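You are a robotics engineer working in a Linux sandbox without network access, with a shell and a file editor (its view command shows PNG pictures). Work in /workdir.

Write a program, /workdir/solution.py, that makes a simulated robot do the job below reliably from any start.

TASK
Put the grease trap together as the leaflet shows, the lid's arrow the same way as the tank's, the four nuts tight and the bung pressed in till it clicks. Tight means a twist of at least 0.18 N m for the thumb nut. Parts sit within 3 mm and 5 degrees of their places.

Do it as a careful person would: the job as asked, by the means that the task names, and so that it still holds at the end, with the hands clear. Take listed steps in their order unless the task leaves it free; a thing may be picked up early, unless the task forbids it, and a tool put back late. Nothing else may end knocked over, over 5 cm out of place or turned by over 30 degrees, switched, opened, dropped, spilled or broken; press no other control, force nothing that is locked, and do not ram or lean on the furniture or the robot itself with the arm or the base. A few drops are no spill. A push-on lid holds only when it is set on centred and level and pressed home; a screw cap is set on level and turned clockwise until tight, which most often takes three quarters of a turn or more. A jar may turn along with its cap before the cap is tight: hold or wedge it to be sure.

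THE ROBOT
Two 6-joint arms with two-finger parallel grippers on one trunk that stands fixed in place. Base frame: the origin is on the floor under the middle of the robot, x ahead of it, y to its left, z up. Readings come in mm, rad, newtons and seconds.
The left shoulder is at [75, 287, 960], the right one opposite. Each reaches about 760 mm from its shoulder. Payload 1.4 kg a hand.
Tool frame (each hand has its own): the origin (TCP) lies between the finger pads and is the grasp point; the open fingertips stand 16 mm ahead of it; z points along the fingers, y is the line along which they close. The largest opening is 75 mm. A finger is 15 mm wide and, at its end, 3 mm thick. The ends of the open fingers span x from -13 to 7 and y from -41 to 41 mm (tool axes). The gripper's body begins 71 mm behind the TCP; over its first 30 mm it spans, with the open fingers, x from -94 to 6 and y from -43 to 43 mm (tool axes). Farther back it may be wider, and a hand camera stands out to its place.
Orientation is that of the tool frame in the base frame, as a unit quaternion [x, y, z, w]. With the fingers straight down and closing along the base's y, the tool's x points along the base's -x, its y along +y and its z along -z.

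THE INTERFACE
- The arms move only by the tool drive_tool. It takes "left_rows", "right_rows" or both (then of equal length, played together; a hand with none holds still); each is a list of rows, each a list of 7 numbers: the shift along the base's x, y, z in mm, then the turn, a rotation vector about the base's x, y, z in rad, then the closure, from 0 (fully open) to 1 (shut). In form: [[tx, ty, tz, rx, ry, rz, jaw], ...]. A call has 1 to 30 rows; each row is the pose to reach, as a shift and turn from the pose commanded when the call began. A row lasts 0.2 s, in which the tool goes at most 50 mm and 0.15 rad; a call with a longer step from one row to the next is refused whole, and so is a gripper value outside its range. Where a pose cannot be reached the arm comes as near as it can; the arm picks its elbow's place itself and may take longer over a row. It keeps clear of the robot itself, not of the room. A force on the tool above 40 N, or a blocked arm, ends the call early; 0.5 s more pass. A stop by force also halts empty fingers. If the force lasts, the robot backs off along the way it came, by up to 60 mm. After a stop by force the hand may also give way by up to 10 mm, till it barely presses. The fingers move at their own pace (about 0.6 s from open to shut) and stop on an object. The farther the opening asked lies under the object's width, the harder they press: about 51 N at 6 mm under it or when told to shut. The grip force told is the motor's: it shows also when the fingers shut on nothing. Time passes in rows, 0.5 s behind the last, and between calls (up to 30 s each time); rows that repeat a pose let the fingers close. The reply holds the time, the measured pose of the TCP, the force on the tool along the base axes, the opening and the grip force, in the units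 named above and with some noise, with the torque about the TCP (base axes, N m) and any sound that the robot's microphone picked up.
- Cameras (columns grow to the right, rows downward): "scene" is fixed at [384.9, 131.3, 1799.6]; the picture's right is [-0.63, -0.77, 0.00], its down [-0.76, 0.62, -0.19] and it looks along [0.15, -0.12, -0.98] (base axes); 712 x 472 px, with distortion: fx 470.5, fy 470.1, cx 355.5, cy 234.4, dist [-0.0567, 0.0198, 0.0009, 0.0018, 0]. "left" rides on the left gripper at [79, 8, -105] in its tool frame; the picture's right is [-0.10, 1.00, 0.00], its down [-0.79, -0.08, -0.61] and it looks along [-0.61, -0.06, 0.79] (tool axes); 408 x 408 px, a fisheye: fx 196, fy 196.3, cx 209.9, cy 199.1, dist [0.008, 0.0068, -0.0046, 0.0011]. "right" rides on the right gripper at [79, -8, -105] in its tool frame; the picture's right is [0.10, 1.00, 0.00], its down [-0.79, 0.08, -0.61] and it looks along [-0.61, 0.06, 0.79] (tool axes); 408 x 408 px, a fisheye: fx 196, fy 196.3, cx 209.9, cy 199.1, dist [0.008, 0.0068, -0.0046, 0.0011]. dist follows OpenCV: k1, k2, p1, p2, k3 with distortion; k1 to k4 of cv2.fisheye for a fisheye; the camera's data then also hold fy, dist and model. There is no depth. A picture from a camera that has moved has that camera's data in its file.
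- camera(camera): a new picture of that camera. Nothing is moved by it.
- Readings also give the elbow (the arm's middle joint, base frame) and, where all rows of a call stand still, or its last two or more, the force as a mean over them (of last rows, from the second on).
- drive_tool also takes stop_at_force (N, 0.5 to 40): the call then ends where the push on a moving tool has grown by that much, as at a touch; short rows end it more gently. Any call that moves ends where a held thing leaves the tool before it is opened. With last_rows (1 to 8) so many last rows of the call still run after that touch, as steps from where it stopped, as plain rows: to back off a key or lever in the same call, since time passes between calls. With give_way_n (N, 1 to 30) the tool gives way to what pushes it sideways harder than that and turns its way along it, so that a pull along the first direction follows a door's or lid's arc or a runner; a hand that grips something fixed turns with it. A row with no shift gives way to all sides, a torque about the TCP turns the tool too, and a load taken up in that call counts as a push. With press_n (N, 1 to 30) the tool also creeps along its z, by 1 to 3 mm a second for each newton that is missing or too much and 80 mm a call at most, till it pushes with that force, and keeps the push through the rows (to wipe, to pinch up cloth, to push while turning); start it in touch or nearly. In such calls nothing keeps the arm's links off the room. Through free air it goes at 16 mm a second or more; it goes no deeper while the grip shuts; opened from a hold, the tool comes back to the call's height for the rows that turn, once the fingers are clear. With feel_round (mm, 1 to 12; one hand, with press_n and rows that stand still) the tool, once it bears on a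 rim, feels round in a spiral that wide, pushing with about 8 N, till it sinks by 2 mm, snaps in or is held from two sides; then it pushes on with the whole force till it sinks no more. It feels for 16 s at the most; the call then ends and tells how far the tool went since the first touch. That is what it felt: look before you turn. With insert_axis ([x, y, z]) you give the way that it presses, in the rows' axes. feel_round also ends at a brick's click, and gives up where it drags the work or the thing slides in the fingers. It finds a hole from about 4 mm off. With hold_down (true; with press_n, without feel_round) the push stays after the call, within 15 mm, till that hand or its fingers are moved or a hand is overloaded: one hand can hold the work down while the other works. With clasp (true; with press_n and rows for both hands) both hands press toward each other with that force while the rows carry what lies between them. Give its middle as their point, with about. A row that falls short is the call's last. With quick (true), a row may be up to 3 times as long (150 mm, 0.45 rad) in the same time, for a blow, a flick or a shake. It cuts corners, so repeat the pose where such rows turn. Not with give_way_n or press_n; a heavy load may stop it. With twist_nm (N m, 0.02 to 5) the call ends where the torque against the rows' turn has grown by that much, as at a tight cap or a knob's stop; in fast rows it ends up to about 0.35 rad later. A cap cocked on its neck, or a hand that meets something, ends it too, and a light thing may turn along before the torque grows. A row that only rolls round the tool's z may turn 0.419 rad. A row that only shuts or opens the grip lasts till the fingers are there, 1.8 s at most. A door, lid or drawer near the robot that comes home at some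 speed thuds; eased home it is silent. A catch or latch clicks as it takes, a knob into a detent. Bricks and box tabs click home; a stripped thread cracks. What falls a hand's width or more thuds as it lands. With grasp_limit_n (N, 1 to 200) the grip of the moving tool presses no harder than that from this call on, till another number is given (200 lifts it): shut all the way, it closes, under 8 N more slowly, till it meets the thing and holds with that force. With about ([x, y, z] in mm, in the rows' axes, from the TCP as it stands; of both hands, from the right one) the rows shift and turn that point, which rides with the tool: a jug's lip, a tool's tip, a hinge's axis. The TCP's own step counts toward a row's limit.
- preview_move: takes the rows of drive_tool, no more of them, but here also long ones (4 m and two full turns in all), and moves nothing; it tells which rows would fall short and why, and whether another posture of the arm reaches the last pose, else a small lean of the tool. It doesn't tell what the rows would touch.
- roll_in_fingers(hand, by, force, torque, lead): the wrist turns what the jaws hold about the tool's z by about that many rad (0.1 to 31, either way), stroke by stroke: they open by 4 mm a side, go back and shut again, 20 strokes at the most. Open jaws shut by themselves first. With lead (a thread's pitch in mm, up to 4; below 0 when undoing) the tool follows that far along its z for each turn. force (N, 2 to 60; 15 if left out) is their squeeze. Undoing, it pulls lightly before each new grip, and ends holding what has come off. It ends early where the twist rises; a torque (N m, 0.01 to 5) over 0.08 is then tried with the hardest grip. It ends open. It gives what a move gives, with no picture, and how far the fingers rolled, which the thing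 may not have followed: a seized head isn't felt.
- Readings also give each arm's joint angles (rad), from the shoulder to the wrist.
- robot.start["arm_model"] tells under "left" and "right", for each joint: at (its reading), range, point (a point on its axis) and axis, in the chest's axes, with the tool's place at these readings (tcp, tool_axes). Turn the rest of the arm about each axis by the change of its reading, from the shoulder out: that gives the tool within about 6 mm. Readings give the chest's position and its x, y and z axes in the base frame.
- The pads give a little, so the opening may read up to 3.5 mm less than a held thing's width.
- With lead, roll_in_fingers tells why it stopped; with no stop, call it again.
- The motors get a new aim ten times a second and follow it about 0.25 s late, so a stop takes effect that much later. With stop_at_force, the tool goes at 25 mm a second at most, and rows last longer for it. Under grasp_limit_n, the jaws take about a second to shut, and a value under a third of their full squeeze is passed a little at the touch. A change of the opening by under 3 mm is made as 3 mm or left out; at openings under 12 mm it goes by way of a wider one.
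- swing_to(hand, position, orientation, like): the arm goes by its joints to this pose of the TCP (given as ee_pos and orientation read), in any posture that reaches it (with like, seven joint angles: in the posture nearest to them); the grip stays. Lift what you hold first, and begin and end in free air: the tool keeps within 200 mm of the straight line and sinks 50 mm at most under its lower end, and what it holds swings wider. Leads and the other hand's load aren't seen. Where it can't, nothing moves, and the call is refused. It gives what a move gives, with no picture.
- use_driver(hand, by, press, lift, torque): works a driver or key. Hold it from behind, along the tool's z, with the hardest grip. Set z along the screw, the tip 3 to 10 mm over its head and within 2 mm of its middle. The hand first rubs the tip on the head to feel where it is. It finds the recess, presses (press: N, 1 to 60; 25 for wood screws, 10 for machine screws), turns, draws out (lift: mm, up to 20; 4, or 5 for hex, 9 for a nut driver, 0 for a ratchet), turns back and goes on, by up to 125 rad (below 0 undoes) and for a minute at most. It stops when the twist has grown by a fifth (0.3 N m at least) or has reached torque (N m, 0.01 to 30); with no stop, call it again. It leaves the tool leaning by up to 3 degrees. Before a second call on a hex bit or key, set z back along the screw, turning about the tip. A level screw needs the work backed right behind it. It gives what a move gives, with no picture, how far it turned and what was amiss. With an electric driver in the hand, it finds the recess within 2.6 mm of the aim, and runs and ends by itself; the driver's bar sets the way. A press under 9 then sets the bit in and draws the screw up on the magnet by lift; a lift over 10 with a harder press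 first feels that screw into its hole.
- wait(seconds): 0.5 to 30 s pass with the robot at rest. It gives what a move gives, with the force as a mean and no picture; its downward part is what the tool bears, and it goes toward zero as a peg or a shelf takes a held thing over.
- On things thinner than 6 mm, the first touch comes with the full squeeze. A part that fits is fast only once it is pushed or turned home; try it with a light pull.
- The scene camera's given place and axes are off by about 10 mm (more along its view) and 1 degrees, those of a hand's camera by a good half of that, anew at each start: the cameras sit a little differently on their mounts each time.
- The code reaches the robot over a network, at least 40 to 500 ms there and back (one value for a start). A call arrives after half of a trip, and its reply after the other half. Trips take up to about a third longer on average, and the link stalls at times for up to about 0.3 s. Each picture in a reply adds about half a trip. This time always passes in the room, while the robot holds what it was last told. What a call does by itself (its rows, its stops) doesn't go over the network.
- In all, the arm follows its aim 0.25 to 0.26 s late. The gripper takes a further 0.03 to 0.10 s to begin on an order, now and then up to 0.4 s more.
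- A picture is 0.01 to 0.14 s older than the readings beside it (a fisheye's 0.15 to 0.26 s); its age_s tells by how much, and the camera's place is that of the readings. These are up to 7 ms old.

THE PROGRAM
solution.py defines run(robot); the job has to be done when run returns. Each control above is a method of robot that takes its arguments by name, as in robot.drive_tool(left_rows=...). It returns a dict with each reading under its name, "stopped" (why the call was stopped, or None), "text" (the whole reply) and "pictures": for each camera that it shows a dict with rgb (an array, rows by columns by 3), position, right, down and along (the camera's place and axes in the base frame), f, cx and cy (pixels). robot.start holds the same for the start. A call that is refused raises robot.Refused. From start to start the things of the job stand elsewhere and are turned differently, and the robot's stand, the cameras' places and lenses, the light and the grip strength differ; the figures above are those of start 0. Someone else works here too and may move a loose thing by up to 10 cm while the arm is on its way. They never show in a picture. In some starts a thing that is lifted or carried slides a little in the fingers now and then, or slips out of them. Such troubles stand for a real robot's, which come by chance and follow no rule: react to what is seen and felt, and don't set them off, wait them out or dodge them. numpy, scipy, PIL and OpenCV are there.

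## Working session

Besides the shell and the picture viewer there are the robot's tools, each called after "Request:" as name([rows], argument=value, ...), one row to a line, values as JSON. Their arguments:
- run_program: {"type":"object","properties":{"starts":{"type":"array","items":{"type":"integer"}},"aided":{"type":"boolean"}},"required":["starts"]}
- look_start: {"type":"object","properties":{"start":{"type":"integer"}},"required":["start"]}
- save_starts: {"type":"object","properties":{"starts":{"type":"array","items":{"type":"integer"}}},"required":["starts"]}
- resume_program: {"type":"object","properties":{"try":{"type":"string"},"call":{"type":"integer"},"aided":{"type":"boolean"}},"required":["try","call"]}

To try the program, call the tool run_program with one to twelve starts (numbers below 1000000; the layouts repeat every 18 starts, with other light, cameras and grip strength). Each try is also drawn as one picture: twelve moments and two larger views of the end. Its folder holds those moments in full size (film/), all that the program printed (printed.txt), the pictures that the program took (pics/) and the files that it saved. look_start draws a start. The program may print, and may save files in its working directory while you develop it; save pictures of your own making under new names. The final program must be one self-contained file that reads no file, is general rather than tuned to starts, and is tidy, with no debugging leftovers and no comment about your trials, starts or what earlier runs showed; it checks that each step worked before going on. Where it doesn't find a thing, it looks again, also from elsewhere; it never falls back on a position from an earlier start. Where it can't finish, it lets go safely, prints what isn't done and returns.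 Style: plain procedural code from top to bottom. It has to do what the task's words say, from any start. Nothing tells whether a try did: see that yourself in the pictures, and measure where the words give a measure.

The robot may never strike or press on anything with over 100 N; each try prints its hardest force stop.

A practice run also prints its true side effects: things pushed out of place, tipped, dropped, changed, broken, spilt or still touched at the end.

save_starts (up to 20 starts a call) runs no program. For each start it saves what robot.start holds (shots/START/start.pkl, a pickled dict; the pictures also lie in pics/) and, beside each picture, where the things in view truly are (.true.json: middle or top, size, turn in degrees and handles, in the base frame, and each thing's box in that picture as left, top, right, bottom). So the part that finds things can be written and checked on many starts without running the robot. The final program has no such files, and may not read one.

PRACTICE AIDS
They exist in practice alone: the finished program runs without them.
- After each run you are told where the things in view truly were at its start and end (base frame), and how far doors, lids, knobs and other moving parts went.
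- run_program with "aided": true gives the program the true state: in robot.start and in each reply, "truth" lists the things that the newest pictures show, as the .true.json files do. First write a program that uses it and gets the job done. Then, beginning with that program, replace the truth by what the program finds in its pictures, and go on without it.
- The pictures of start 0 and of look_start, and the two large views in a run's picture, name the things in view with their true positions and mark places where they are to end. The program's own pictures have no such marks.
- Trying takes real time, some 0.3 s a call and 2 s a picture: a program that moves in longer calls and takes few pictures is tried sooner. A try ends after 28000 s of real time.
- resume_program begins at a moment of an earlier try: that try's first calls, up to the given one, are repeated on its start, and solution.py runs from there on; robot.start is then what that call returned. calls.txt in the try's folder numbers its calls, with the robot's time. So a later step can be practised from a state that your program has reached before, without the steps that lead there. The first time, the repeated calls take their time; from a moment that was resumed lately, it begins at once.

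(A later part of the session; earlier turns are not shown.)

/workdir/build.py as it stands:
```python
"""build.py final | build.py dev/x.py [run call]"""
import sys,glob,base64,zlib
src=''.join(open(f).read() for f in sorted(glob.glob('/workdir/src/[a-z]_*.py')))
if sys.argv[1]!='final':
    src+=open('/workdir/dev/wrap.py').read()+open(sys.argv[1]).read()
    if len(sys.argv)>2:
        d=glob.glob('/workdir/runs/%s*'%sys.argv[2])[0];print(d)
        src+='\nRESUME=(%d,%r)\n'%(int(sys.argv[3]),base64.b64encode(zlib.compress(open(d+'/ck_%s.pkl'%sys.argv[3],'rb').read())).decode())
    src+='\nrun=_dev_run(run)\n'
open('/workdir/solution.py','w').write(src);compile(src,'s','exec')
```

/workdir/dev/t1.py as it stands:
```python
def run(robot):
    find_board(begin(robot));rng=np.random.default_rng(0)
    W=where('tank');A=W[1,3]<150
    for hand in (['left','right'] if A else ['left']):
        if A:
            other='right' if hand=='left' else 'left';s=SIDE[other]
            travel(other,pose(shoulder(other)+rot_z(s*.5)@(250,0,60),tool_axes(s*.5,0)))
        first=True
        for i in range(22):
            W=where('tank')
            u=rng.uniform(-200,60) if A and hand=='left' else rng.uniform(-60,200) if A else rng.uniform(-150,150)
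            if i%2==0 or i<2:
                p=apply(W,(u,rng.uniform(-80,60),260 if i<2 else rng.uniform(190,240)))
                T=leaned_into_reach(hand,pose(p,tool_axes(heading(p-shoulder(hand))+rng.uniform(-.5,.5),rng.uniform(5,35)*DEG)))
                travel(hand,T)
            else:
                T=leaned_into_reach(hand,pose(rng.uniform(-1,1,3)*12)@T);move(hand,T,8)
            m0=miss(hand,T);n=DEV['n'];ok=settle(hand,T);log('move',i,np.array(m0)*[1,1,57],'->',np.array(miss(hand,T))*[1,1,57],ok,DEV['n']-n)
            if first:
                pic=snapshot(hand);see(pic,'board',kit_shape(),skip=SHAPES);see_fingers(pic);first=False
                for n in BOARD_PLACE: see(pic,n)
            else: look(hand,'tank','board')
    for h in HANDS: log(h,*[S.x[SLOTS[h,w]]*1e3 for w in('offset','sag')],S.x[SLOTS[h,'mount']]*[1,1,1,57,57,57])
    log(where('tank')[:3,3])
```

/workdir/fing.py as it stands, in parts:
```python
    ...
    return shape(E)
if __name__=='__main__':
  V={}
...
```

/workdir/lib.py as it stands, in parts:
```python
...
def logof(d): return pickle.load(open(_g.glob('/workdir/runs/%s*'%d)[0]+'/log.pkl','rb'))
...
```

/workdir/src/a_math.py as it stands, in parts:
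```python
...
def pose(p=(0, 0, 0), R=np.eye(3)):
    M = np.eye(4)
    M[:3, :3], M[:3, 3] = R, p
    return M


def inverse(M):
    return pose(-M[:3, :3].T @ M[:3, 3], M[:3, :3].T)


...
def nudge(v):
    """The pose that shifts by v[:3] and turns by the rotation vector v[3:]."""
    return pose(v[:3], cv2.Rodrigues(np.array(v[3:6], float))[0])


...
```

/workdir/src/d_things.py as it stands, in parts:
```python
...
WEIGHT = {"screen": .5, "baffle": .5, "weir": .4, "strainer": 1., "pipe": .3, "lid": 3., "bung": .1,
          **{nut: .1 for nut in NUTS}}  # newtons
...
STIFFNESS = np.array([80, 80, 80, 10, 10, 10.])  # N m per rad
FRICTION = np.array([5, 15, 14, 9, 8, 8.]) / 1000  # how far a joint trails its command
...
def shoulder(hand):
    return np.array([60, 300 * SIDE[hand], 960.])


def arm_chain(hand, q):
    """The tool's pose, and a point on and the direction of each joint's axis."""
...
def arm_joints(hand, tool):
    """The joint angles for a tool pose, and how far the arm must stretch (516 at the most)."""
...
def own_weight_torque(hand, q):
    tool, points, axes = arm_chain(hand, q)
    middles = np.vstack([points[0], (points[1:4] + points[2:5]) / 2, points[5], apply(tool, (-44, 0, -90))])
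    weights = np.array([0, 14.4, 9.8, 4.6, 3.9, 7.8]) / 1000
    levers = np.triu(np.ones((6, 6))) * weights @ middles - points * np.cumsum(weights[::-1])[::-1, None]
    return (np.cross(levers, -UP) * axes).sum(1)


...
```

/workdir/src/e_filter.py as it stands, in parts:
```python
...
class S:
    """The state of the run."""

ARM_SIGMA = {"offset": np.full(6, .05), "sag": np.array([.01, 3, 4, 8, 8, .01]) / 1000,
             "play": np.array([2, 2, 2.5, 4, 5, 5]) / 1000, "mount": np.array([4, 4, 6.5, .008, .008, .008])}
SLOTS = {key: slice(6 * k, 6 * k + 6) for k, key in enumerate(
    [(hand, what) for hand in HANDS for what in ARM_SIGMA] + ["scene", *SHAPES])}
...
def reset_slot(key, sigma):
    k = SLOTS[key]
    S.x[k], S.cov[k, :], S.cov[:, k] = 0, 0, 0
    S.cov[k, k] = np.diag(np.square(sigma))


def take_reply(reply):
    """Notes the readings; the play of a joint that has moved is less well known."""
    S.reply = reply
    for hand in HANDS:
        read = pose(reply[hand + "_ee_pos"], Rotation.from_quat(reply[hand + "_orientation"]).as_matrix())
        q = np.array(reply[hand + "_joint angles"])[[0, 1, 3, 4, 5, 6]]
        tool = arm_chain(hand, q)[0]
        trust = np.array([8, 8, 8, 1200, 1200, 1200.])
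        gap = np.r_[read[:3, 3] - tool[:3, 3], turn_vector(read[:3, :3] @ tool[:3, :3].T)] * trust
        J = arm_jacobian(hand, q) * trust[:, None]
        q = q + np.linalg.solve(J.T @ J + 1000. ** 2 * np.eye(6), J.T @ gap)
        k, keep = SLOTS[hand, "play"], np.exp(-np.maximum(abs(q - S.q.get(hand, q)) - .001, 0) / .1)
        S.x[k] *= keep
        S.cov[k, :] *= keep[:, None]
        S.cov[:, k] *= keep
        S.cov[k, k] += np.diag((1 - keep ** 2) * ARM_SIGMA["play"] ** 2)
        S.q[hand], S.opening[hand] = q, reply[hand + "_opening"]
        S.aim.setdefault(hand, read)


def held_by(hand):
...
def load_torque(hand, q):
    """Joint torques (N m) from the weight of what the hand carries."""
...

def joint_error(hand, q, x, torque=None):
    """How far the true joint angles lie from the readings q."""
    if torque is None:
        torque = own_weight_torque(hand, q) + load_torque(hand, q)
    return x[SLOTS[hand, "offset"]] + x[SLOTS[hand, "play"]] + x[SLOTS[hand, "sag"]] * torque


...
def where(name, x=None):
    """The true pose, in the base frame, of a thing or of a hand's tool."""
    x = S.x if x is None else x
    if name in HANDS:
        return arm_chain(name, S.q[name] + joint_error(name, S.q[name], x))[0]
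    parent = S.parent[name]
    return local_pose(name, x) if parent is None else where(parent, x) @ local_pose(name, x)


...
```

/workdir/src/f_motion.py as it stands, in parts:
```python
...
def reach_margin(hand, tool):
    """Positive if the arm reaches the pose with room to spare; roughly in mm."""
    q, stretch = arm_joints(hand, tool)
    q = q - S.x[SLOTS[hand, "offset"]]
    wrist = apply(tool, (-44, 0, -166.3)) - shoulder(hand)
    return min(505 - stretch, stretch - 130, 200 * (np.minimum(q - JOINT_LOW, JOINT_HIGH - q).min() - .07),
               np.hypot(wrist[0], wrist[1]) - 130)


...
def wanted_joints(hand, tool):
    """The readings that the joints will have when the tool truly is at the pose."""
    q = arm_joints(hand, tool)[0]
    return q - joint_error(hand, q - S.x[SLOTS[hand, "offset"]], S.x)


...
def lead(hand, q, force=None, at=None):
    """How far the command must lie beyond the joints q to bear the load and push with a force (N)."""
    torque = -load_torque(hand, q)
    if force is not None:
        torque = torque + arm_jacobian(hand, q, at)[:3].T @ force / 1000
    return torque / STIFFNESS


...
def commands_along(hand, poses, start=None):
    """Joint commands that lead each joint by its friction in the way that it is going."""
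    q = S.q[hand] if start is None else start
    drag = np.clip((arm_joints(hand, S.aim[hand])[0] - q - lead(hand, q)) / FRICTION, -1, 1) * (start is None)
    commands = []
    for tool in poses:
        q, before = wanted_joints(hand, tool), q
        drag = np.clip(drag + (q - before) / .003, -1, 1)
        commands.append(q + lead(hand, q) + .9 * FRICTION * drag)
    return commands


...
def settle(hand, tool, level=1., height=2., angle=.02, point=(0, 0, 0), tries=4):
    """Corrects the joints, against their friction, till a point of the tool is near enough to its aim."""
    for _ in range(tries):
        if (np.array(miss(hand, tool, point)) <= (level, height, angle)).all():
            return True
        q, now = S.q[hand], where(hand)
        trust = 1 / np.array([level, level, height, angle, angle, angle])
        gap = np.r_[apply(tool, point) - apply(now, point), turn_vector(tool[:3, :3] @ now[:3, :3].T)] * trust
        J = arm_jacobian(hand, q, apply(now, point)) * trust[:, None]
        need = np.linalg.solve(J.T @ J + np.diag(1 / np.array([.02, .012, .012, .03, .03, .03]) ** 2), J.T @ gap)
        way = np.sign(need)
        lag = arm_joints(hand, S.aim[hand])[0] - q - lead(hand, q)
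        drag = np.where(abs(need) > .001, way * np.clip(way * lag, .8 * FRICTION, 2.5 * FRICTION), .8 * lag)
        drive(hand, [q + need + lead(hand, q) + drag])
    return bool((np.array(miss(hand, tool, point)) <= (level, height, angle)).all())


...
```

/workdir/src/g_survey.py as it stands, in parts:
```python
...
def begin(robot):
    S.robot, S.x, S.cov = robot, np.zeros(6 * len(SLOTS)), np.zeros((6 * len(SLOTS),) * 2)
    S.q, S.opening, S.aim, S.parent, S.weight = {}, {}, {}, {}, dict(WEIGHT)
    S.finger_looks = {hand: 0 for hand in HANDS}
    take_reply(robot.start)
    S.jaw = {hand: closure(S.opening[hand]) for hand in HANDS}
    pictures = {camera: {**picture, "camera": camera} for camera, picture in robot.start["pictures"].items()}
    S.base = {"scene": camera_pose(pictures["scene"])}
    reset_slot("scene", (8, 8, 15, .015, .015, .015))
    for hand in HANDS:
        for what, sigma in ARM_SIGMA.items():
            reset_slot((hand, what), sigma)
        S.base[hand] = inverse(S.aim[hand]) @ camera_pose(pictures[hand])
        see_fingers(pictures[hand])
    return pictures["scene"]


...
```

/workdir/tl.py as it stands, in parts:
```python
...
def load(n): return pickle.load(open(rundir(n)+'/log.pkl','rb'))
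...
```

View /workdir/start0/pics/000_scene.png

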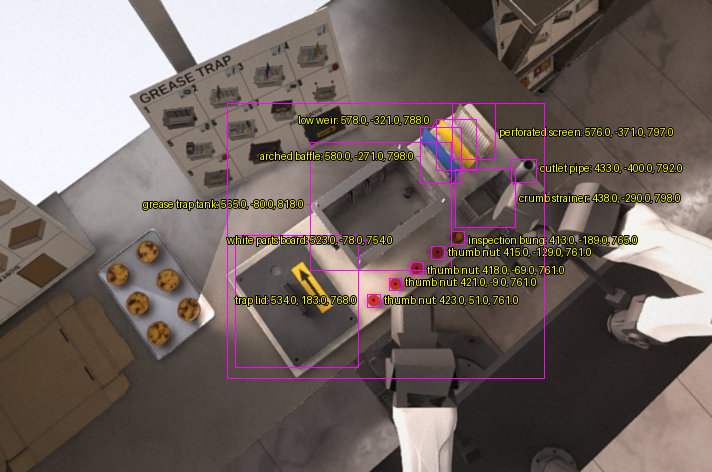

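```bash
cd /workdir && cat s10.py; echo ------; cat s11.py; echo -----; cat tl.py; ls runs runs/012_start5; python3 - <<'E'
import json
t=json.load(open('shots/0/pics/000_scene.true.json')) if __import__('os').path.exists('shots/0/pics/000_scene.true.json') else None
print(json.dumps(t)[:3000])
E
```

```text
from lib import *
lay=pickle.load(open('lay.pkl','rb'));ims=[]
for d,s,h in[('012_start5',5,'left'),('012_start5',5,'right'),('012_start14',14,'left')]:
    L=logof(d);restore(L['pics'][-1]);E=S.base[h]@nudge(S.x[SLOTS[h,'mount']]);D=[]
    qs={c['n']:np.array(c['out'][h+'_joint angles'])[[0,1,3,4,5,6]] for c in L['calls']}
    for p in L['pics']:
        if p['cam']!=h: continue
        pic=restore(p);f=[f for f in p['fits'] if f['name']=='tank'][0]
        f=refine_edges(pic,joined(*[placed(inverse(BOARD_PLACE['tank'])@M,SHAPES[n]) for n,M in {**BOARD_PLACE,'board':pose()}.items()]),f['pose'],f['pose'],np.eye(6)*1e-4,blockers(h,SHAPES))
        T=lay[s]@inverse(f['pose'])@inverse(E);q=S.q[h];dq=arm_joints(h,T)[0]-q
        c=[c for c in L['calls'] if c['n']<p['n']];way=np.zeros(6)
        lag=arm_joints(h,S.aim[h])[0]-q
        D.append(np.r_[q,dq,own_weight_torque(h,q),lag])
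    D=np.array(D);pickle.dump(D,open('v/D_%d%s.pkl'%(s,h),'wb'))
    for j in range(6): ims.append(plot([(D[D[:,18+j]*k>0,j],D[D[:,18+j]*k>0,6+j]*1e3) for k in(1,-1) if (D[:,18+j]*k>0).any()],'%s %s j%d dq vs q'%(s,h,j+1),line=False))
sheet(ims,6)
------
from lib import *
from scipy.optimize import least_squares
for s,h in[(5,'left'),(5,'right'),(14,'left')]:
    D=pickle.load(open('v/D_%d%s.pkl'%(s,h),'rb'));q,dq,tau,lag=D[:,:6],D[:,6:12],D[:,12:18],D[:,18:24]
    Tr=[arm_chain(h,a)[0] for a in q];Tt=[arm_chain(h,a)[0] for a in q+dq]
    e=np.array([np.r_[b[:3,3]-a[:3,3],turn_vector(b[:3,:3]@a[:3,:3].T)*57.3] for a,b in zip(Tr,Tt)]);et=np.array([between(a,b)*[1,1,1,57.3,57.3,57.3] for a,b in zip(Tr,Tt)])
    print(s,h,'base',e.mean(0),e.std(0),'tool',et.mean(0),et.std(0))
    B=dict(off=.05,sag=.005,back=.003,gain=.02,base=np.r_[15,15,15,.02,.02,.02],tool=np.r_[10,10,10,.05,.05,.05],tool2=np.r_[1.5,1.5,1.5,.01,.01,.01])
    for m in [('off','tool2'),('off','tool2','base'),('off','tool'),('off','tool2','gain'),('off','tool','back'),('off','tool2','base','back'),('off','tool2','base','back','sag'),('off','tool2','base','back','gain'),('off','tool','base','back','gain','sag'),('tool','base','back','sag')]:
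        def res(x,pr=1):
            v={k:np.zeros(6) for k in B};v.update({k:x[6*i:6*i+6]*B[k] for i,k in enumerate(m)})
            o=np.array([between(pose(shoulder(h))@nudge(v['base'])@pose(-shoulder(h))@arm_chain(h,a+v['off']+v['sag']*t+v['back']*np.tanh(l/.002)+v['gain']*(a-q.mean(0)))[0]@nudge(v['tool']+v['tool2']),T)*[1,1,1,200,200,200] for a,t,l,T in zip(q,tau,lag,Tt)])
            return np.r_[o.ravel()*2,x] if pr else (o,v)
        r=least_squares(res,np.zeros(6*len(m)),method='lm');o,v=res(r.x,0)
        np.set_printoptions(precision=1);print('  ','+'.join(m),np.sqrt((o**2).mean(0)).round(2).tolist(),*(['%s %s'%(k,v[k]*(1e3 if k in('off','sag','back','gain') else np.r_[1,1,1,1e3,1e3,1e3])) for k in m] if len(m)>3 else []))
-----
import pickle,cv2,numpy as np,glob,sys
np.set_printoptions(precision=2,suppress=True,linewidth=200)
def rundir(n): return glob.glob('/workdir/runs/%03d_*'%int(n))[0]
def load(n): return pickle.load(open(rundir(n)+'/log.pkl','rb'))
def sheet(ims,cols,scale=1.,path='/workdir/v/a.png',labels=None,gamma=1.):
    out=[]
    for i,im in enumerate(ims):
        im=np.ascontiguousarray(im[:,:,::-1])
        if gamma!=1: im=(255*(im/255.)**gamma).astype(np.uint8)
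        if scale!=1: im=cv2.resize(im,None,fx=scale,fy=scale,interpolation=cv2.INTER_CUBIC if scale>1 else cv2.INTER_AREA)
        if labels is not None: cv2.putText(im,str(labels[i]),(4,16),0,0.5,(0,255,0),1)
        out.append(im)
    H=max(o.shape[0] for o in out);W=max(o.shape[1] for o in out)
    out=[np.pad(o,((0,H-o.shape[0]),(0,W-o.shape[1]),(0,0))) for o in out]
    while len(out)%cols: out.append(np.zeros_like(out[0]))
    cv2.imwrite(path,np.vstack([np.hstack(out[i:i+cols]) for i in range(0,len(out),cols)]))
def plot(series,title='',w=300,h=220,line=True):
    im=np.full((h,w,3),255,np.uint8);xs=np.concatenate([np.asarray(s[0],float) for s in series]);ys=np.concatenate([np.asarray(s[1],float) for s in series])
    x0,x1,y0,y1=xs.min(),xs.max()+1e-9,ys.min(),ys.max()+1e-9
    X=lambda x:(36+(np.asarray(x)-x0)/(x1-x0)*(w-42));Y=lambda y:(h-16-(np.asarray(y)-y0)/(y1-y0)*(h-32))
    def ticks(a,b):
        s=10**np.floor(np.log10((b-a)/3));s*=1 if (b-a)/s<7 else 2 if (b-a)/s<14 else 5
        return np.arange(np.ceil(a/s)*s,b,s)
    for t in ticks(y0,y1): cv2.line(im,(36,int(Y(t))),(w,int(Y(t))),(220,220,220));cv2.putText(im,'%g'%round(t,4),(0,int(Y(t))+4),0,.35,(0,0,0))
    for t in ticks(x0,x1): cv2.line(im,(int(X(t)),14),(int(X(t)),h-14),(220,220,220));cv2.putText(im,'%g'%round(t,4),(int(X(t))-8,h-3),0,.35,(0,0,0))
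    for s,c in zip(series,[(0,0,255),(255,0,0),(0,150,0),(200,0,200),(0,170,170),(0,0,0)]*3):
        P=np.c_[X(s[0]),Y(s[1])].astype(int)
        if line: cv2.polylines(im,[P],False,c,1,cv2.LINE_AA)
        for p in P: cv2.circle(im,tuple(map(int,p)),1,c,-1)
    cv2.putText(im,title,(40,11),0,.4,(0,0,0));return im
runs:
002_start16
003_start1
004_start1
005_start11
006_start11
007_start11
008_start6
009_start5
010_start0
010_start5
011_start5
012_start14
012_start5

runs/012_start5:
calls.txt
dev.txt
film
film.png
log.pkl
pics
printed.txt
solution.py
{"time_s": 0.0, "things": [{"name": "grease trap tank", "centre": [565.0, -80.0, 818.0], "size": [264.0, 172.0, 132.0], "yaw": -93.0, "tilt": 0, "foot_top_z": [752.0, 884.0], "box": [310, 142, 451, 270]}, {"name": "perforated screen", "centre": [576.0, -371.0, 797.0], "size": [3.0, 122.0, 90.0], "yaw": -93.0, "tilt": 0, "foot_top_z": [752.0, 842.0], "box": [452, 103, 495, 159]}, {"name": "arched baffle", "centre": [580.0, -271.0, 798.0], "size": [3.0, 122.0, 92.0], "yaw": -93.0, "tilt": 0, "foot_top_z": [752.0, 844.0], "box": [420, 127, 461, 183]}, {"name": "low weir", "centre": [578.0, -321.0, 788.0], "size": [3.0, 122.0, 72.0], "yaw": -93.0, "tilt": 0, "foot_top_z": [752.0, 824.0], "box": [436, 119, 476, 170]}, {"name": "crumb strainer", "centre": [438.0, -290.0, 798.0], "size": [58.0, 116.0, 92.0], "yaw": -3.0, "tilt": 0, "foot_top_z": [752.0, 844.0], "box": [455, 169, 515, 227]}, {"name": "outlet pipe", "centre": [433.0, -400.0, 792.0], "size": [28.0, 28.0, 80.0], "yaw": -93.0, "tilt": 0, "foot_top_z": [752.0, 832.0], "box": [511, 159, 536, 182]}, {"name": "trap lid", "centre": [534.0, 183.0, 768.0], "size": [244.0, 172.0, 32.0], "yaw": -3.0, "tilt": 0, "foot_top_z": [752.0, 784.0], "box": [235, 235, 358, 367]}, {"name":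 "thumb nut", "centre": [423.0, 51.0, 761.0], "size": [28.0, 28.0, 18.0], "yaw": -93.0, "tilt": 0, "foot_top_z": [752.0, 770.0], "box": [367, 294, 380, 307]}, {"name": "thumb nut", "centre": [421.0, -9.0, 761.0], "size": [28.0, 28.0, 18.0], "yaw": -93.0, "tilt": 0, "foot_top_z": [752.0, 770.0], "box": [389, 278, 401, 290]}, {"name": "thumb nut", "centre": [418.0, -69.0, 761.0], "size": [28.0, 28.0, 18.0], "yaw": -93.0, "tilt": 0, "foot_top_z": [752.0, 770.0], "box": [410, 262, 423, 274]}, {"name": "thumb nut", "centre": [415.0, -129.0, 761.0], "size": [28.0, 28.0, 18.0], "yaw": -93.0, "tilt": 0, "foot_top_z": [752.0, 770.0], "box": [431, 246, 444, 259]}, {"name": "inspection bung", "centre": [413.0, -189.0, 765.0], "size": [30.0, 30.0, 24.0], "yaw": -93.0, "tilt": 0, "foot_top_z": [753.0, 777.0], "box": [451, 231, 464, 244]}, {"name": "white parts board", "centre": [523.0, -78.0, 754.0], "size": [720.0, 280.0, 28.0], "yaw": -93.0, "tilt": 0, "foot_top_z": [740.0, 768.0], "box": [227, 103, 544, 378]}]}
```

```bash
cd /workdir && python3 - <<'E'
import re
s=open('src/e_filter.py').read()
s=s.replace('''ARM_SIGMA = {"offset": np.full(6, .05), "sag": np.array([.01, 3, 4, 8, 8, .01]) / 1000,
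             "play": np.array([2, 2, 2.5, 4, 5, 5]) / 1000, "mount": np.array([4, 4, 6.5, .008, .008, .008])}
''','''ARM_SIGMA = {"base": np.array([13, 13, 10, .015, .015, .015]), "offset": np.full(6, .05), "gain": np.full(6, .008),
             "sag": np.array([.01, 3, 4, 8, 8, .01]) / 1000, "backlash": np.full(6, .0015),
             "play": np.array([1, 1, 1.3, 2, 2.5, 2.5]) / 1000, "tool": np.array([1, 1, 2, .008, .008, .001]),
             "mount": np.array([4, 4, 6.5, .008, .008, .008])}
MIDDLE_JOINTS = np.array([0, .6, 1.3, .7, 1.57, 0])
''')
s=s.replace('''        S.aim.setdefault(hand, read)
''','''        S.aim.setdefault(hand, read)
        S.way[hand] = np.tanh(trailing(hand) / .003)
''')
s=s.replace('''def joint_error(hand, q, x, torque=None):
    """How far the true joint angles lie from the readings q."""
    if torque is None:
        torque = own_weight_torque(hand, q) + load_torque(hand, q)
    return x[SLOTS[hand, "offset"]] + x[SLOTS[hand, "play"]] + x[SLOTS[hand, "sag"]] * torque
''','''def trailing(hand):
    """How far each joint trails its command, beyond what the load explains."""
    return arm_joints(hand, S.aim[hand])[0] - S.q[hand] + load_torque(hand, S.q[hand]) / STIFFNESS


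def joint_error(hand, q, x, way):
    """How far the true joint angles lie from the readings q, each joint having come its way (-1 to 1)."""
    offset, gain, sag, backlash, play = (x[SLOTS[hand, k]] for k in ("offset", "gain", "sag", "backlash", "play"))
    torque = own_weight_torque(hand, q) + load_torque(hand, q)
    return offset + gain * (q - MIDDLE_JOINTS) + sag * torque + backlash * way + play


def base_error(hand, x):
    return pose(shoulder(hand)) @ nudge(x[SLOTS[hand, "base"]]) @ pose(-shoulder(hand))


def true_joints(hand, tool):
    """The true joint angles and the arm's stretch for a true pose of the tool."""
    return arm_joints(hand, inverse(base_error(hand, S.x)) @ tool @ inverse(nudge(S.x[SLOTS[hand, "tool"]])))
''')
s=s.replace('''        return arm_chain(name, S.q[name] + joint_error(name, S.q[name], x))[0]
''','''        q = S.q[name] + joint_error(name, S.q[name], x, S.way[name])
        return base_error(name, x) @ arm_chain(name, q)[0] @ nudge(x[SLOTS[name, "tool"]])
''')
open('src/e_filter.py','w').write(s)
s=open('src/f_motion.py').read()
s=s.replace('''    q, stretch = arm_joints(hand, tool)
    q = q - S.x''','''    q, stretch = true_joints(hand, tool)
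    q = q - S.x''')
s=s.replace('''    q = arm_joints(hand, tool)[0]
    return q - joint_error(hand, q - S.x[SLOTS[hand, "offset"]], S.x)''','''    q = true_joints(hand, tool)[0]
    return q - joint_error(hand, q - S.x[SLOTS[hand, "offset"]], S.x, 0)''')
s=s.replace('''    drag = np.clip((arm_joints(hand, S.aim[hand])[0] - q - lead(hand, q)) / FRICTION, -1, 1) * (start is None)
''','''    drag = np.clip(trailing(hand) / FRICTION, -1, 1) * (start is None)
''')
s=s.replace('''        commands.append(q + lead(hand, q) + .9 * FRICTION * drag)''','''        commands.append(q + lead(hand, q) + (.9 * FRICTION - S.x[SLOTS[hand, "backlash"]]) * drag)''')
s=s.replace('''        lag = arm_joints(hand, S.aim[hand])[0] - q - lead(hand, q)
        drag = np.where(abs(need) > .001, way * np.clip(way * lag, .8 * FRICTION, 2.5 * FRICTION), .8 * lag)
''','''        lag, slack = trailing(hand), S.x[SLOTS[hand, "backlash"]] * (S.way[hand] - way)
        drag = np.where(abs(need) > .001, way * np.clip(way * lag, .8 * FRICTION, 2.5 * FRICTION) + slack, .8 * lag)
''')
open('src/f_motion.py','w').write(s)
s=open('src/g_survey.py').read()
s=s.replace("S.q, S.opening, S.aim, S.parent, S.weight = {}, {}, {}, {}, dict(WEIGHT)","S.q, S.way, S.opening, S.aim, S.parent, S.weight = {}, {}, {}, {}, {}, dict(WEIGHT)")
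s=s.replace('''            reset_slot((hand, what), sigma)
''','''            reset_slot((hand, what), sigma)
        S.x[SLOTS[hand, "backlash"]] = -.001
''')
open('src/g_survey.py','w').write(s)
s=open('dev/t1.py').read()
s=s.replace("for w in('offset','sag')]","for w in('offset','gain','sag','backlash')],*[S.x[SLOTS[h,w]]*[1,1,1,1e3,1e3,1e3] for w in('base','tool')]")
open('dev/t1.py','w').write(s)
E
python3 build.py dev/t1.py
```

```text
(no output)
```

Request:
run_program(starts=[0,2], aided=true)

```text
start 0: the program ran to its end; ended at 214 s after 223 calls; force stops 0; side effects: none; picture: runs/013_start0/film.png
truly, at the start (base frame, mm): grease trap tank middle [565.0, -80.0, 818.0], turned -93.0 degrees; perforated screen middle [576.0, -371.0, 797.0], turned -93.0 degrees; arched baffle middle [580.0, -271.0, 798.0], turned -93.0 degrees; low weir middle [578.0, -321.0, 788.0], turned -93.0 degrees; crumb strainer middle [438.0, -290.0, 798.0], turned -3.0 degrees; outlet pipe middle [433.0, -400.0, 792.0], turned -93.0 degrees; trap lid middle [534.0, 183.0, 768.0], turned -3.0 degrees; thumb nut middle [423.0, 51.0, 761.0], turned -93.0 degrees; thumb nut middle [421.0, -9.0, 761.0], turned -93.0 degrees; thumb nut middle [418.0, -69.0, 761.0], turned -93.0 degrees; thumb nut middle [415.0, -129.0, 761.0], turned -93.0 degrees; inspection bung middle [413.0, -189.0, 765.0], turned -93.0 degrees; white parts board middle [523.0, -78.0, 754.0], turned -93.0 degrees
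truly, at the end (base frame, mm): grease trap tank middle [565.0, -80.0, 818.0], turned -93.0 degrees; perforated screen middle [576.0, -371.0, 797.0], turned -93.0 degrees; arched baffle middle [580.0, -271.0, 798.0], turned -93.0 degrees; low weir middle [578.0, -321.0, 788.0], turned -93.0 degrees; crumb strainer middle [438.0, -290.0, 798.0], turned -3.0 degrees; outlet pipe middle [433.0, -400.0, 792.0], turned -93.0 degrees; trap lid middle [534.0, 183.0, 768.0], turned -3.0 degrees; thumb nut middle [423.0, 51.0, 761.0], turned -93.0 degrees; thumb nut middle [421.0, -9.0, 761.0], turned -93.0 degrees; thumb nut middle [418.0, -69.0, 761.0], turned -93.0 degrees; thumb nut middle [415.0, -129.0, 761.0], turned -93.0 degrees; inspection bung middle [413.0, -189.0, 765.0], turned -93.0 degrees; white parts board middle [523.0, -78.0, 754.0], turned -93.0 degrees

start 2: the program ran to its end; ended at 73 s after 70 calls; force stops 0; side effects: none; picture: runs/013_start2/film.png
truly, at the start (base frame, mm): grease trap tank middle [470.0, 382.0, 818.0], turned -41.0 degrees; perforated screen middle [703.0, 208.0, 797.0], turned -41.0 degrees; arched baffle middle [628.0, 275.0, 798.0], turned -41.0 degrees; low weir middle [666.0, 241.0, 788.0], turned -41.0 degrees; crumb strainer middle [554.0, 152.0, 798.0], turned 49.0 degrees; outlet pipe middle [637.0, 79.0, 792.0], turned -41.0 degrees; trap lid middle [246.0, 524.0, 768.0], turned 49.0 degrees; thumb nut middle [279.0, 354.0, 761.0], turned -41.0 degrees; thumb nut middle [324.0, 315.0, 761.0], turned -41.0 degrees; thumb nut middle [369.0, 275.0, 761.0], turned -41.0 degrees; thumb nut middle [414.0, 235.0, 761.0], turned -41.0 degrees; inspection bung middle [459.0, 196.0, 765.0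], turned -41.0 degrees; white parts board middle [442.0, 351.0, 754.0], turned -41.0 degrees
truly, at the end (base frame, mm): grease trap tank middle [470.0, 382.0, 818.0], turned -41.0 degrees; perforated screen middle [703.0, 208.0, 797.0], turned -41.0 degrees; arched baffle middle [628.0, 275.0, 798.0], turned -41.0 degrees; low weir middle [666.0, 241.0, 788.0], turned -41.0 degrees; crumb strainer middle [554.0, 152.0, 798.0], turned 49.0 degrees; outlet pipe middle [637.0, 79.0, 792.0], turned -41.0 degrees; trap lid middle [246.0, 524.0, 768.0], turned 49.0 degrees; thumb nut middle [279.0, 354.0, 761.0], turned -41.0 degrees; thumb nut middle [324.0, 315.0, 761.0], turned -41.0 degrees; thumb nut middle [369.0, 275.0, 761.0], turned -41.0 degrees; thumb nut middle [414.0, 235.0, 761.0], turned -41.0 degrees; inspection bung middle [459.0, 196.0, 765.0], turned -41.0 degrees; white parts board middle [442.0, 351.0, 754.0], turned -41.0 degrees; grease trap leaflet middle [545.0, 650.0, 873.0], turned -48.0 degrees
```

```bash
cd /workdir && grep -v "see .* \(board\|screen\|baffle\|weir\|strainer\|pipe\|lid\|bung\|nut\)" runs/013_start0/dev.txt | cut -c1-200 | tail -50; echo; tail -30 runs/013_start2/dev.txt | cut -c1-250
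```

```text
[125]   see right right True 127 0.89 [-0.1 -0.   0.  -0.  -0.1 -0.1]
[130] move 2 [0.9 6.6 0.5] -> [0.6 6.  0.3] False 4
[131]   see right tank True 345 0.85 [ 0.6 -2.3 -4.2 -0.3 -0.1  0.1]
[131]   see right right True 128 0.89 [-0.   0.   0.1  0.  -0.   0. ]
[136] move 3 [1.4 1.8 0.3] -> [0.9 2.9 0.8] False 4
[137]   see right tank True 347 0.82 [ 1.4  0.8 -0.3  0.  -0.  -0.1]
[137]   see right right True 127 0.88 [-0.  -0.   0.1  0.  -0.  -0. ]
[142] move 4 [1.9 5.4 1.1] -> [1.7 2.3 0.2] False 4
[143]   see right tank True 411 0.83 [ 0.3  1.   1.2  0.2 -0.1  0. ]
[143]   see right right True 127 0.85 [-0.  0.  0.  0. -0.  0.]
[145] move 5 [0.9 5.  0.5] -> [0.4 0.7 0.2] True 1
[146]   see right tank True 380 0.83 [ 0.4  0.6 -1.2  0.  -0.  -0.1]
[146]   see right right True 127 0.86 [-0.  0.  0.  0. -0.  0.]
[151] move 6 [1.6 0.8 0.2] -> [1.5 5.8 0.9] False 4
[152]   see right tank True 479 0.83 [ 0.1 -2.  -0.8 -0.2  0.  -0.1]
[152]   see right right True 127 0.87 [-0.  0.  0.  0.  0.  0.]
[157] move 7 [3.  2.9 0.7] -> [3.9 7.9 0.3] False 4
[158]   see right tank True 470 0.83 [-0.2 -0.2 -0.6 -0.1 -0.   0. ]
[159] move 8 [0.8 1.5 0.3] -> [0.8 1.5 0.3] True 0
[160]   see right tank True 450 0.82 [ 0.8  1.  -1.2  0.2 -0.1 -0.1]
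[165] move 9 [1.6 2.1 0.3] -> [0.9 2.  0.8] False 4
[166]   see right tank True 443 0.80 [ 0.4  0.9 -0.6  0.2 -0.1  0. ]
[168] move 10 [1.8 0.4 0.5] -> [0.8 0.4 0.3] True 1
[169]   see right tank True 336 0.77 [ 1.  -1.4 -1.3 -0.1 -0.2  0.1]
[173] move 11 [2.2 3.  0.7] -> [0.7 1.8 0.1] True 3
[174]   see right tank True 331 0.71 [-0.  -0.3 -0.1 -0.  -0.   0. ]
[179] move 12 [2.5 4.  0.7] -> [0.5 2.  0.3] False 4
[180]   see right tank True 468 0.86 [-0.9 -0.   1.3  0.   0.2 -0. ]
[183] move 13 [2.7 3.6 0.5] -> [0.4 0.4 0.4] True 2
[184]   see right tank True 460 0.86 [ 0.8 -0.2 -0.8 -0.1 -0.1 -0.1]
[185] move 14 [0.4 1.8 0.4] -> [0.4 1.8 0.4] True 0
[186]   see right tank True 440 0.84 [ 0.1  1.2  1.3  0.3 -0.   0.1]
[191] move 15 [2.6 2.5 0.2] -> [2.4 1.8 0.3] False 4
[192]   see right tank True 427 0.84 [-0.1  0.6  0.6  0.1  0.   0. ]
[197] move 16 [1.4 4.2 0.6] -> [2.7 1.4 1.3] False 4
[198]   see right tank True 424 0.77 [-0.7 -1.3 -0.1 -0.1  0.1  0.1]
[203] move 17 [0.7 4.8 0.4] -> [0.9 5.  0.6] False 4
[204]   see right tank True 450 0.82 [-0.2  1.5 -0.2  0.2  0.  -0. ]
[209] move 18 [3.9 4.9 0.7] -> [1.9 5.  1.5] False 4
[210]   see right tank True 259 0.76 [-0.3 -1.3 -0.8 -0.2 -0.   0.1]
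[215] move 19 [1.2 4.1 0.4] -> [2.8 0.6 0.3] False 4
[216]   see right tank True 258 0.73 [ 0.2 -2.6 -1.8 -0.3 -0.1  0.1]
[219] move 20 [ 3.7 12.6  1.9] -> [0.9 1.8 0.8] True 2
[220]   see right tank True 339 0.77 [ 0.7  0.8 -0.1  0.1 -0.1 -0. ]
[222] move 21 [1.1 5.  0.4] -> [1.  0.8 0.3] True 1
[223]   see right tank True 347 0.78 [-0.   0.9  1.3  0.2  0.  -0. ]
[223] left [-11.2  20.8 -13.6  41.4 -36.4   1.9] [ 0.5  0.1  1.4  1.6  2.9 -3.4] [ 0.   1.1 -1.3 -0.2 -0.8  0. ] [-3.1 -1.5 -0.8 -3.5 -1.3 -1.2] [ -4.4   7.1   2.6   4.8 -10.8   1.6] [ -0.1   0.1  -0.
[223] right [  8.9 -13.4  -4.   -5.4  19.1 -35.1] [-0.2 -2.  -6.2 -0.9 -1.6 -0.8] [0.  0.4 1.2 3.6 0.8 0. ] [-3.1 -1.9 -1.5 -1.9 -0.8 -0.7] [-9.4  4.6 -5.2  2.9 -1.3  0.3] [-0.7 -0.  -0.9 -1.2 -8.3 -0
[223] [555.3 -75.8 749.3]
[223] end real=79

[43]   see left tank True 447 0.79 [ 0.1  0.  -0.1 -0.  -0.  -0. ]
[43]   see left board True 122 0.88 [-0.1  0.1  0.1  0.1 -0.   0. ]
[44] move 14 [0.8 1.2 0.4] -> [0.8 1.2 0.4] True 0
[45]   see left tank True 427 0.82 [-0.2  0.7 -0.   0.   0.   0.1]
[45]   see left board True 120 0.87 [ 1.1 -0.2 -0.6 -0.  -0.1 -0.1]
[46] move 15 [0.9 1.7 0.2] -> [0.9 1.7 0.2] True 0
[47]   see left tank True 387 0.83 [-0.3  0.4  0.3  0.1  0.   0. ]
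[47]   see left board True 128 0.86 [ 0.7 -0.2 -0.2  0.  -0.  -0.1]
[48] move 16 [0.7 0.5 0.5] -> [0.7 0.5 0.5] True 0
[49]   see left tank True 250 0.84 [ 0.1 -1.1 -0.4 -0.2 -0.  -0. ]
[49]   see left board True 64 0.87 [ 0.1  0.1  0.   0.  -0.   0.1]
[54] move 17 [3.6 0.8 0.7] -> [0.1 1.4 0.6] True 4
[55]   see left tank True 247 0.82 [-0.7  0.4  0.1  0.   0.1  0. ]
[55]   see left board True 59 0.83 [ 0.1  0.2 -0.   0.  -0.1  0. ]
[60] move 18 [3.6 3.6 0.4] -> [1.4 2.1 0.4] False 4
[61]   see left tank True 386 0.84 [-0.2  0.  -0.1 -0.   0.1 -0.1]
[61]   see left board True 61 0.89 [-0.   0.  -0.   0.   0.   0.1]
[62] move 19 [0.9 0.2 0.3] -> [0.9 0.2 0.3] True 0
[63]   see left tank True 386 0.83 [ 0.  -0.3 -0.1 -0.1  0.   0. ]
[63]   see left board True 56 0.86 [ 0. -0.  0.  0. -0.  0.]
[67] move 20 [1.6 4.5 0.6] -> [0.9 2.  0.2] True 3
[68]   see left tank True 259 0.84 [ 0.7  0.8  0.   0.1 -0.1 -0.1]
[68]   see left board True 28 0.89 [-0.1 -0.1  0.  -0.   0.  -0. ]
[69] move 21 [0.4 0.4 0.3] -> [0.4 0.4 0.3] True 0
[70]   see left tank True 244 0.84 [ 0.5  0.2 -0.2  0.  -0.1  0. ]
[70]   see left board True 27 0.88 [-0.1  0.   0.   0.   0.   0. ]
[70] left [  1.9  -4.  -31.1   6.2 -23.8  74. ] [  0.6   1.8   4.7 -10.7  -0.9  -3.9] [ 0.   0.6  0.  -2.7  0.3  0. ] [-3.1 -0.7 -0.3 -0.5 -1.4 -1.3] [-14.3   3.   -2.1   4.4   7.3  -2.4] [-0.3  0.2 -0.8 -3.4 -9.  -0. ] [ 0.1 -0.3 -5.8  0.8 -0.9  0.3
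[70] right [-0.  0.  0.  0.  0. -0.] [-0. -0. -0. -0.  0.  0.] [ 0. -0. -0.  0. -0.  0.] [-1. -1. -1. -1. -1. -1.] [ 0. -0. -0. -0.  0. -0.] [-0. -0.  0.  0.  0.  0.] [ 1.9  1.9  5.3  0.  -0.1 -0.2]
[70] [461.9 377.  751.6]
[70] end real=32
```

```bash
cd /workdir && cat > s12.py <<'E'
from lib import *
np.set_printoptions(precision=0,suppress=True,linewidth=200)
def replay(d,h):
    L=logof(d);st=pickle.load(open('shots/%s/start.pkl'%d.split('start')[1],'rb'))
    rd=lambda r:pose(r[h+'_ee_pos'],Rotation.from_quat(r[h+'_orientation']).as_matrix())
    aim=rd(st);out=[]
    for c in L['calls']:
        if h+'_rows' in c['k']:
            r=c['k'][h+'_rows'][-1];aim=pose(aim[:3,3]+r[:3],nudge(np.r_[0,0,0,r[3:6]])[:3,:3]@aim[:3,:3])
            out.append((c['n'],len(c['k'][h+'_rows']),arm_joints(h,aim)[0],arm_joints(h,rd(c['out']))[0],np.array(c['out'][h+'_joint angles'])[[0,1,3,4,5,6]]))
    return out
if __name__=='__main__':
    o=replay('013_start0','right')
    for a,b in list(zip(o,o[1:]))[8:60]: print(b[0],b[1],'dcmd',(b[2]-a[2])*1e3,'dq',(b[3]-a[3])*1e3,'lag',(b[2]-b[3])*1e3)
E
python3 s12.py
```

```text
123 1 dcmd [10. 25. 27. 14. -1. -1.] dq [ 3. -1. 29.  0.  2. -1.] lag [  5.  23. -24.  18.   2.   4.]
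124 1 dcmd [  1. -42.  -4. -37.  -1.  -0.] dq [  2.   3. -29. -13.   0.   2.] lag [  4. -22.   2.  -7.  -0.   3.]
126 9 dcmd [ 141.  110.  149. -182. -196. -459.] dq [ 138.   77.  155. -193. -188. -448.] lag [ 6. 10. -4.  4. -8. -9.]
127 1 dcmd [  1. -34. -20.  12.  -1.   1.] dq [-0. -7. -6. 13. -0. -0.] lag [  7. -17. -18.   3.  -9.  -8.]
128 1 dcmd [  2.  -7.  -4. -16.   1.   1.] dq [  1. -14. -15. -10.  -6.  -2.] lag [  8. -10.  -8.  -3.  -3.  -5.]
129 1 dcmd [-2. 40. 21. 23. 15.  1.] dq [ 2.  6. 16. 10. 13.  1.] lag [ 4. 24. -2.  9. -1. -5.]
130 1 dcmd [ -2.   4.   1. -31. -10.   1.] dq [ -1.  14.   1. -16.  -7.  -1.] lag [ 3. 14. -2. -6. -5. -3.]
132 3 dcmd [-35.  29. -90.  71. -18. -25.] dq [-24.  24. -76.  55. -11. -21.] lag [ -8.  18. -16.  11. -12.  -7.]
133 1 dcmd [-3.  3. 36. -3. -2.  1.] dq [-4. 13. 13. 11. -7.  0.] lag [-7.  8.  7. -4. -6. -6.]
134 1 dcmd [  1. -36. -33. -15.   2.   1.] dq [ -0.   0. -25. -13.   0.   2.] lag [ -6. -29.  -1.  -6.  -5.  -7.]
135 1 dcmd [ 1. -9. -9. 23.  2. -2.] dq [  1. -17.  -6.  12.   2.  -2.] lag [ -6. -21.  -5.   5.  -5.  -7.]
136 1 dcmd [ 1. 46. 23. -1.  2.  1.] dq [ -1.  25. -13.  14.  -2.   0.] lag [ -5.   1.  32. -11.  -1.  -6.]
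138 3 dcmd [ 33. -32.  -2.  49.  92. -85.] dq [ 22.  -5.   9.  41.  85. -77.] lag [  6. -27.  21.  -3.   7. -13.]
139 1 dcmd [ -0.  -7. -41.  -9.  -2.  -4.] dq [  1. -17. -12. -17.   1.  -8.] lag [  4. -16.  -8.   6.   4.  -8.]
140 1 dcmd [-1. 46. 27. 16. -1. 18.] dq [ 0. -1. 53.  1. -1.  6.] lag [  3.  31. -33.  21.   4.   4.]
141 1 dcmd [ -1. -52.  -4. -45.  -1. -13.] dq [ -3. -10. -15. -25.  -1.  -3.] lag [  5. -11. -22.   0.   4.  -6.]
142 1 dcmd [ 3. 37. 36. 23. -1.  1.] dq [ 3.  3. 26.  4.  1. -2.] lag [  4.  22. -12.  19.   2.  -3.]
144 3 dcmd [ 22. -63.  55. -65.  18.  30.] dq [ 24. -24.  43. -45.  16.  19.] lag [  3. -16.  -0.  -0.   4.   8.]
145 1 dcmd [-13.  -7. -20.   1. -14.  -1.] dq [-6. -5. -9.  2. -3.  3.] lag [ -4. -18. -11.  -1.  -8.   4.]
147 7 dcmd [ 146.  -61. -105.  358.   68.  567.] dq [ 137.  -62. -105.  345.   51.  561.] lag [  5. -17. -10.  12.   9.   9.]
148 1 dcmd [-1. -2.  1.  7. -2.  1.] dq [  0.  -1. -12.  15.   2.   4.] lag [  4. -18.   3.   3.   5.   7.]
149 1 dcmd [ -1.  38.  16. -16.  -1. -17.] dq [  1.   3.  29. -25.   1.  -5.] lag [  2.  16. -10.  12.   3.  -5.]
150 1 dcmd [-12. -39.  -6.   7. -12.   1.] dq [ -4.   3. -41.  32.  -3.   2.] lag [ -6. -26.  25. -14.  -6.  -7.]
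151 1 dcmd [-2. 45.  2. -2.  2. -2.] dq [ -1.  -2.  43. -21.   1.   1.] lag [ -6.  21. -15.   5.  -6.  -9.]
153 3 dcmd [ 11. -64.   3. -30.  -5.   7.] dq [  4. -18. -27. -10.  -3.  -0.] lag [  1. -25.  15. -14.  -8.  -2.]
154 1 dcmd [-0. 43.  3. 35.  1.  1.] dq [ -1.  30. -38.  45.   1.  -2.] lag [  1. -12.  56. -25.  -8.   1.]
155 1 dcmd [  0.  -7. -72.  -4.  -2.   9.] dq [ -3.   4. -73.   6.  -1.   2.] lag [  5. -23.  57. -34.  -9.   8.]
156 1 dcmd [  6.  57. -10.  70.   2.  -1.] dq [ 5. 30. 25. 45. -2.  2.] lag [ 5.  5. 23. -9. -5.  5.]
157 1 dcmd [ -1. -27. -51. -21.   2.  -1.] dq [ -1.  -6. -47. -15.  -2.  -2.] lag [  4. -17.  19. -15.  -1.   6.]
159 7 dcmd [-172. -238.  573. -283. -166. -583.] dq [-164. -235.  575. -284. -160. -572.] lag [ -3. -19.  18. -13.  -8.  -5.]
161 1 dcmd [ 17. -14.  16.  -1.   1.  21.] dq [  7. -20.  29. -12.   1.   9.] lag [  7. -13.   5.  -2.  -8.   7.]
162 1 dcmd [  3.  -3. -24.   2.  -2.  -1.] dq [  5.  -0. -30.  11.  -3.   2.] lag [  5. -16.  11. -12.  -6.   4.]
163 1 dcmd [-17.  41.   7.  32.  17. -14.] dq [-6.  7.  7. 17.  7. -2.] lag [-6. 17. 10.  3.  4. -9.]
164 1 dcmd [ -1.   4.   4. -21.  -2.  -1.] dq [ -1.  12.   5. -15.  -0.  -0.] lag [ -7.   9.   9.  -4.   2. -10.]
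165 1 dcmd [ -1. -33. -28.  19. -13.  -2.] dq [ -1.  -3. -15.  12.  -1.  -5.] lag [ -7. -21.  -4.   3.  -9.  -6.]
167 5 dcmd [-108.  193. -291.  384.  111.  -74.] dq [-106.  150. -269.  365.   97.  -68.] lag [ -8.  22. -26.  22.   5. -12.]
168 1 dcmd [-3. -3.  4.  4. -1. -3.] dq [ -3.  10. -17.  21.  -1.  -3.] lag [ -8.   9.  -4.   5.   5. -11.]
170 3 dcmd [ 35. -54. 123. -93.   4.  34.] dq [ 19. -24. 106. -75.   2.  14.] lag [  8. -21.  13. -13.   6.   8.]
171 1 dcmd [  3.  -5. -30.  -2. -16.  -1.] dq [  7.  -9. -13.  -6.  -6.   2.] lag [  4. -17.  -4.  -9.  -5.   6.]
172 1 dcmd [-18.  36.  26.  23.  16.  -2.] dq [-6.  2. 16.  6.  4.  2.] lag [-7. 17.  6.  7.  8.  2.]
173 1 dcmd [ -3.   2.  -1. -22.   2. -12.] dq [-4.  7. -1. -8.  3. -5.] lag [-6. 12.  6. -6.  6. -5.]
175 8 dcmd [ 261. -252.  306. -393.  131.  596.] dq [ 253. -225.  310. -395.  134.  585.] lag [  1. -15.   2.  -5.   3.   6.]
176 1 dcmd [-13.  -5. -23.  -4. -13.  -1.] dq [-4. -5. -6. -9. -2.  1.] lag [ -8. -15. -15.  -0.  -8.   3.]
177 1 dcmd [ -4.  -1.   2.  14.  -2. -12.] dq [-2. -6. -2.  7. -0. -2.] lag [-10. -10. -10.   7.  -9.  -7.]
178 1 dcmd [-2. 31. 27. -1. -2.  1.] dq [-6.  6. 12.  1. -8. -1.] lag [-6. 16.  4.  5. -3. -6.]
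179 1 dcmd [ 19.  -2. -20. -22.  14.   0.] dq [  7.   3.  -1. -14.   4.   1.] lag [  6.  10. -15.  -3.   7.  -7.]
181 3 dcmd [ 28. -48.  93. -41.  12.  39.] dq [ 31. -29.  82. -43.  18.  28.] lag [ 3. -9. -4. -1.  2.  5.]
182 1 dcmd [-14.  -6. -14. -12. -13. -14.] dq [ -4.  -4.  -4. -16.  -3.  -1.] lag [ -7. -11. -14.   2.  -8.  -9.]
183 1 dcmd [-3.  2.  2. 14. -2. -3.] dq [-3. -1.  1. 10. -3. -4.] lag [ -6.  -8. -13.   6.  -6.  -8.]
185 10 dcmd [-127.  282. -432.  190. -346. -704.] dq [-128.  268. -450.  199. -341. -699.] lag [ -5.   6.   5.  -3. -11. -13.]
187 3 dcmd [ 36. -36. -33.  31.  22.  33.] dq [ 30. -15. -27.  26.   7.  18.] lag [  1. -16.  -1.   2.   4.   2.]
188 1 dcmd [-14.  35.  17.   7.   4. -14.] dq [-6.  2. 34. -4. -0. -5.] lag [ -7.  17. -18.  13.   7.  -7.]
```

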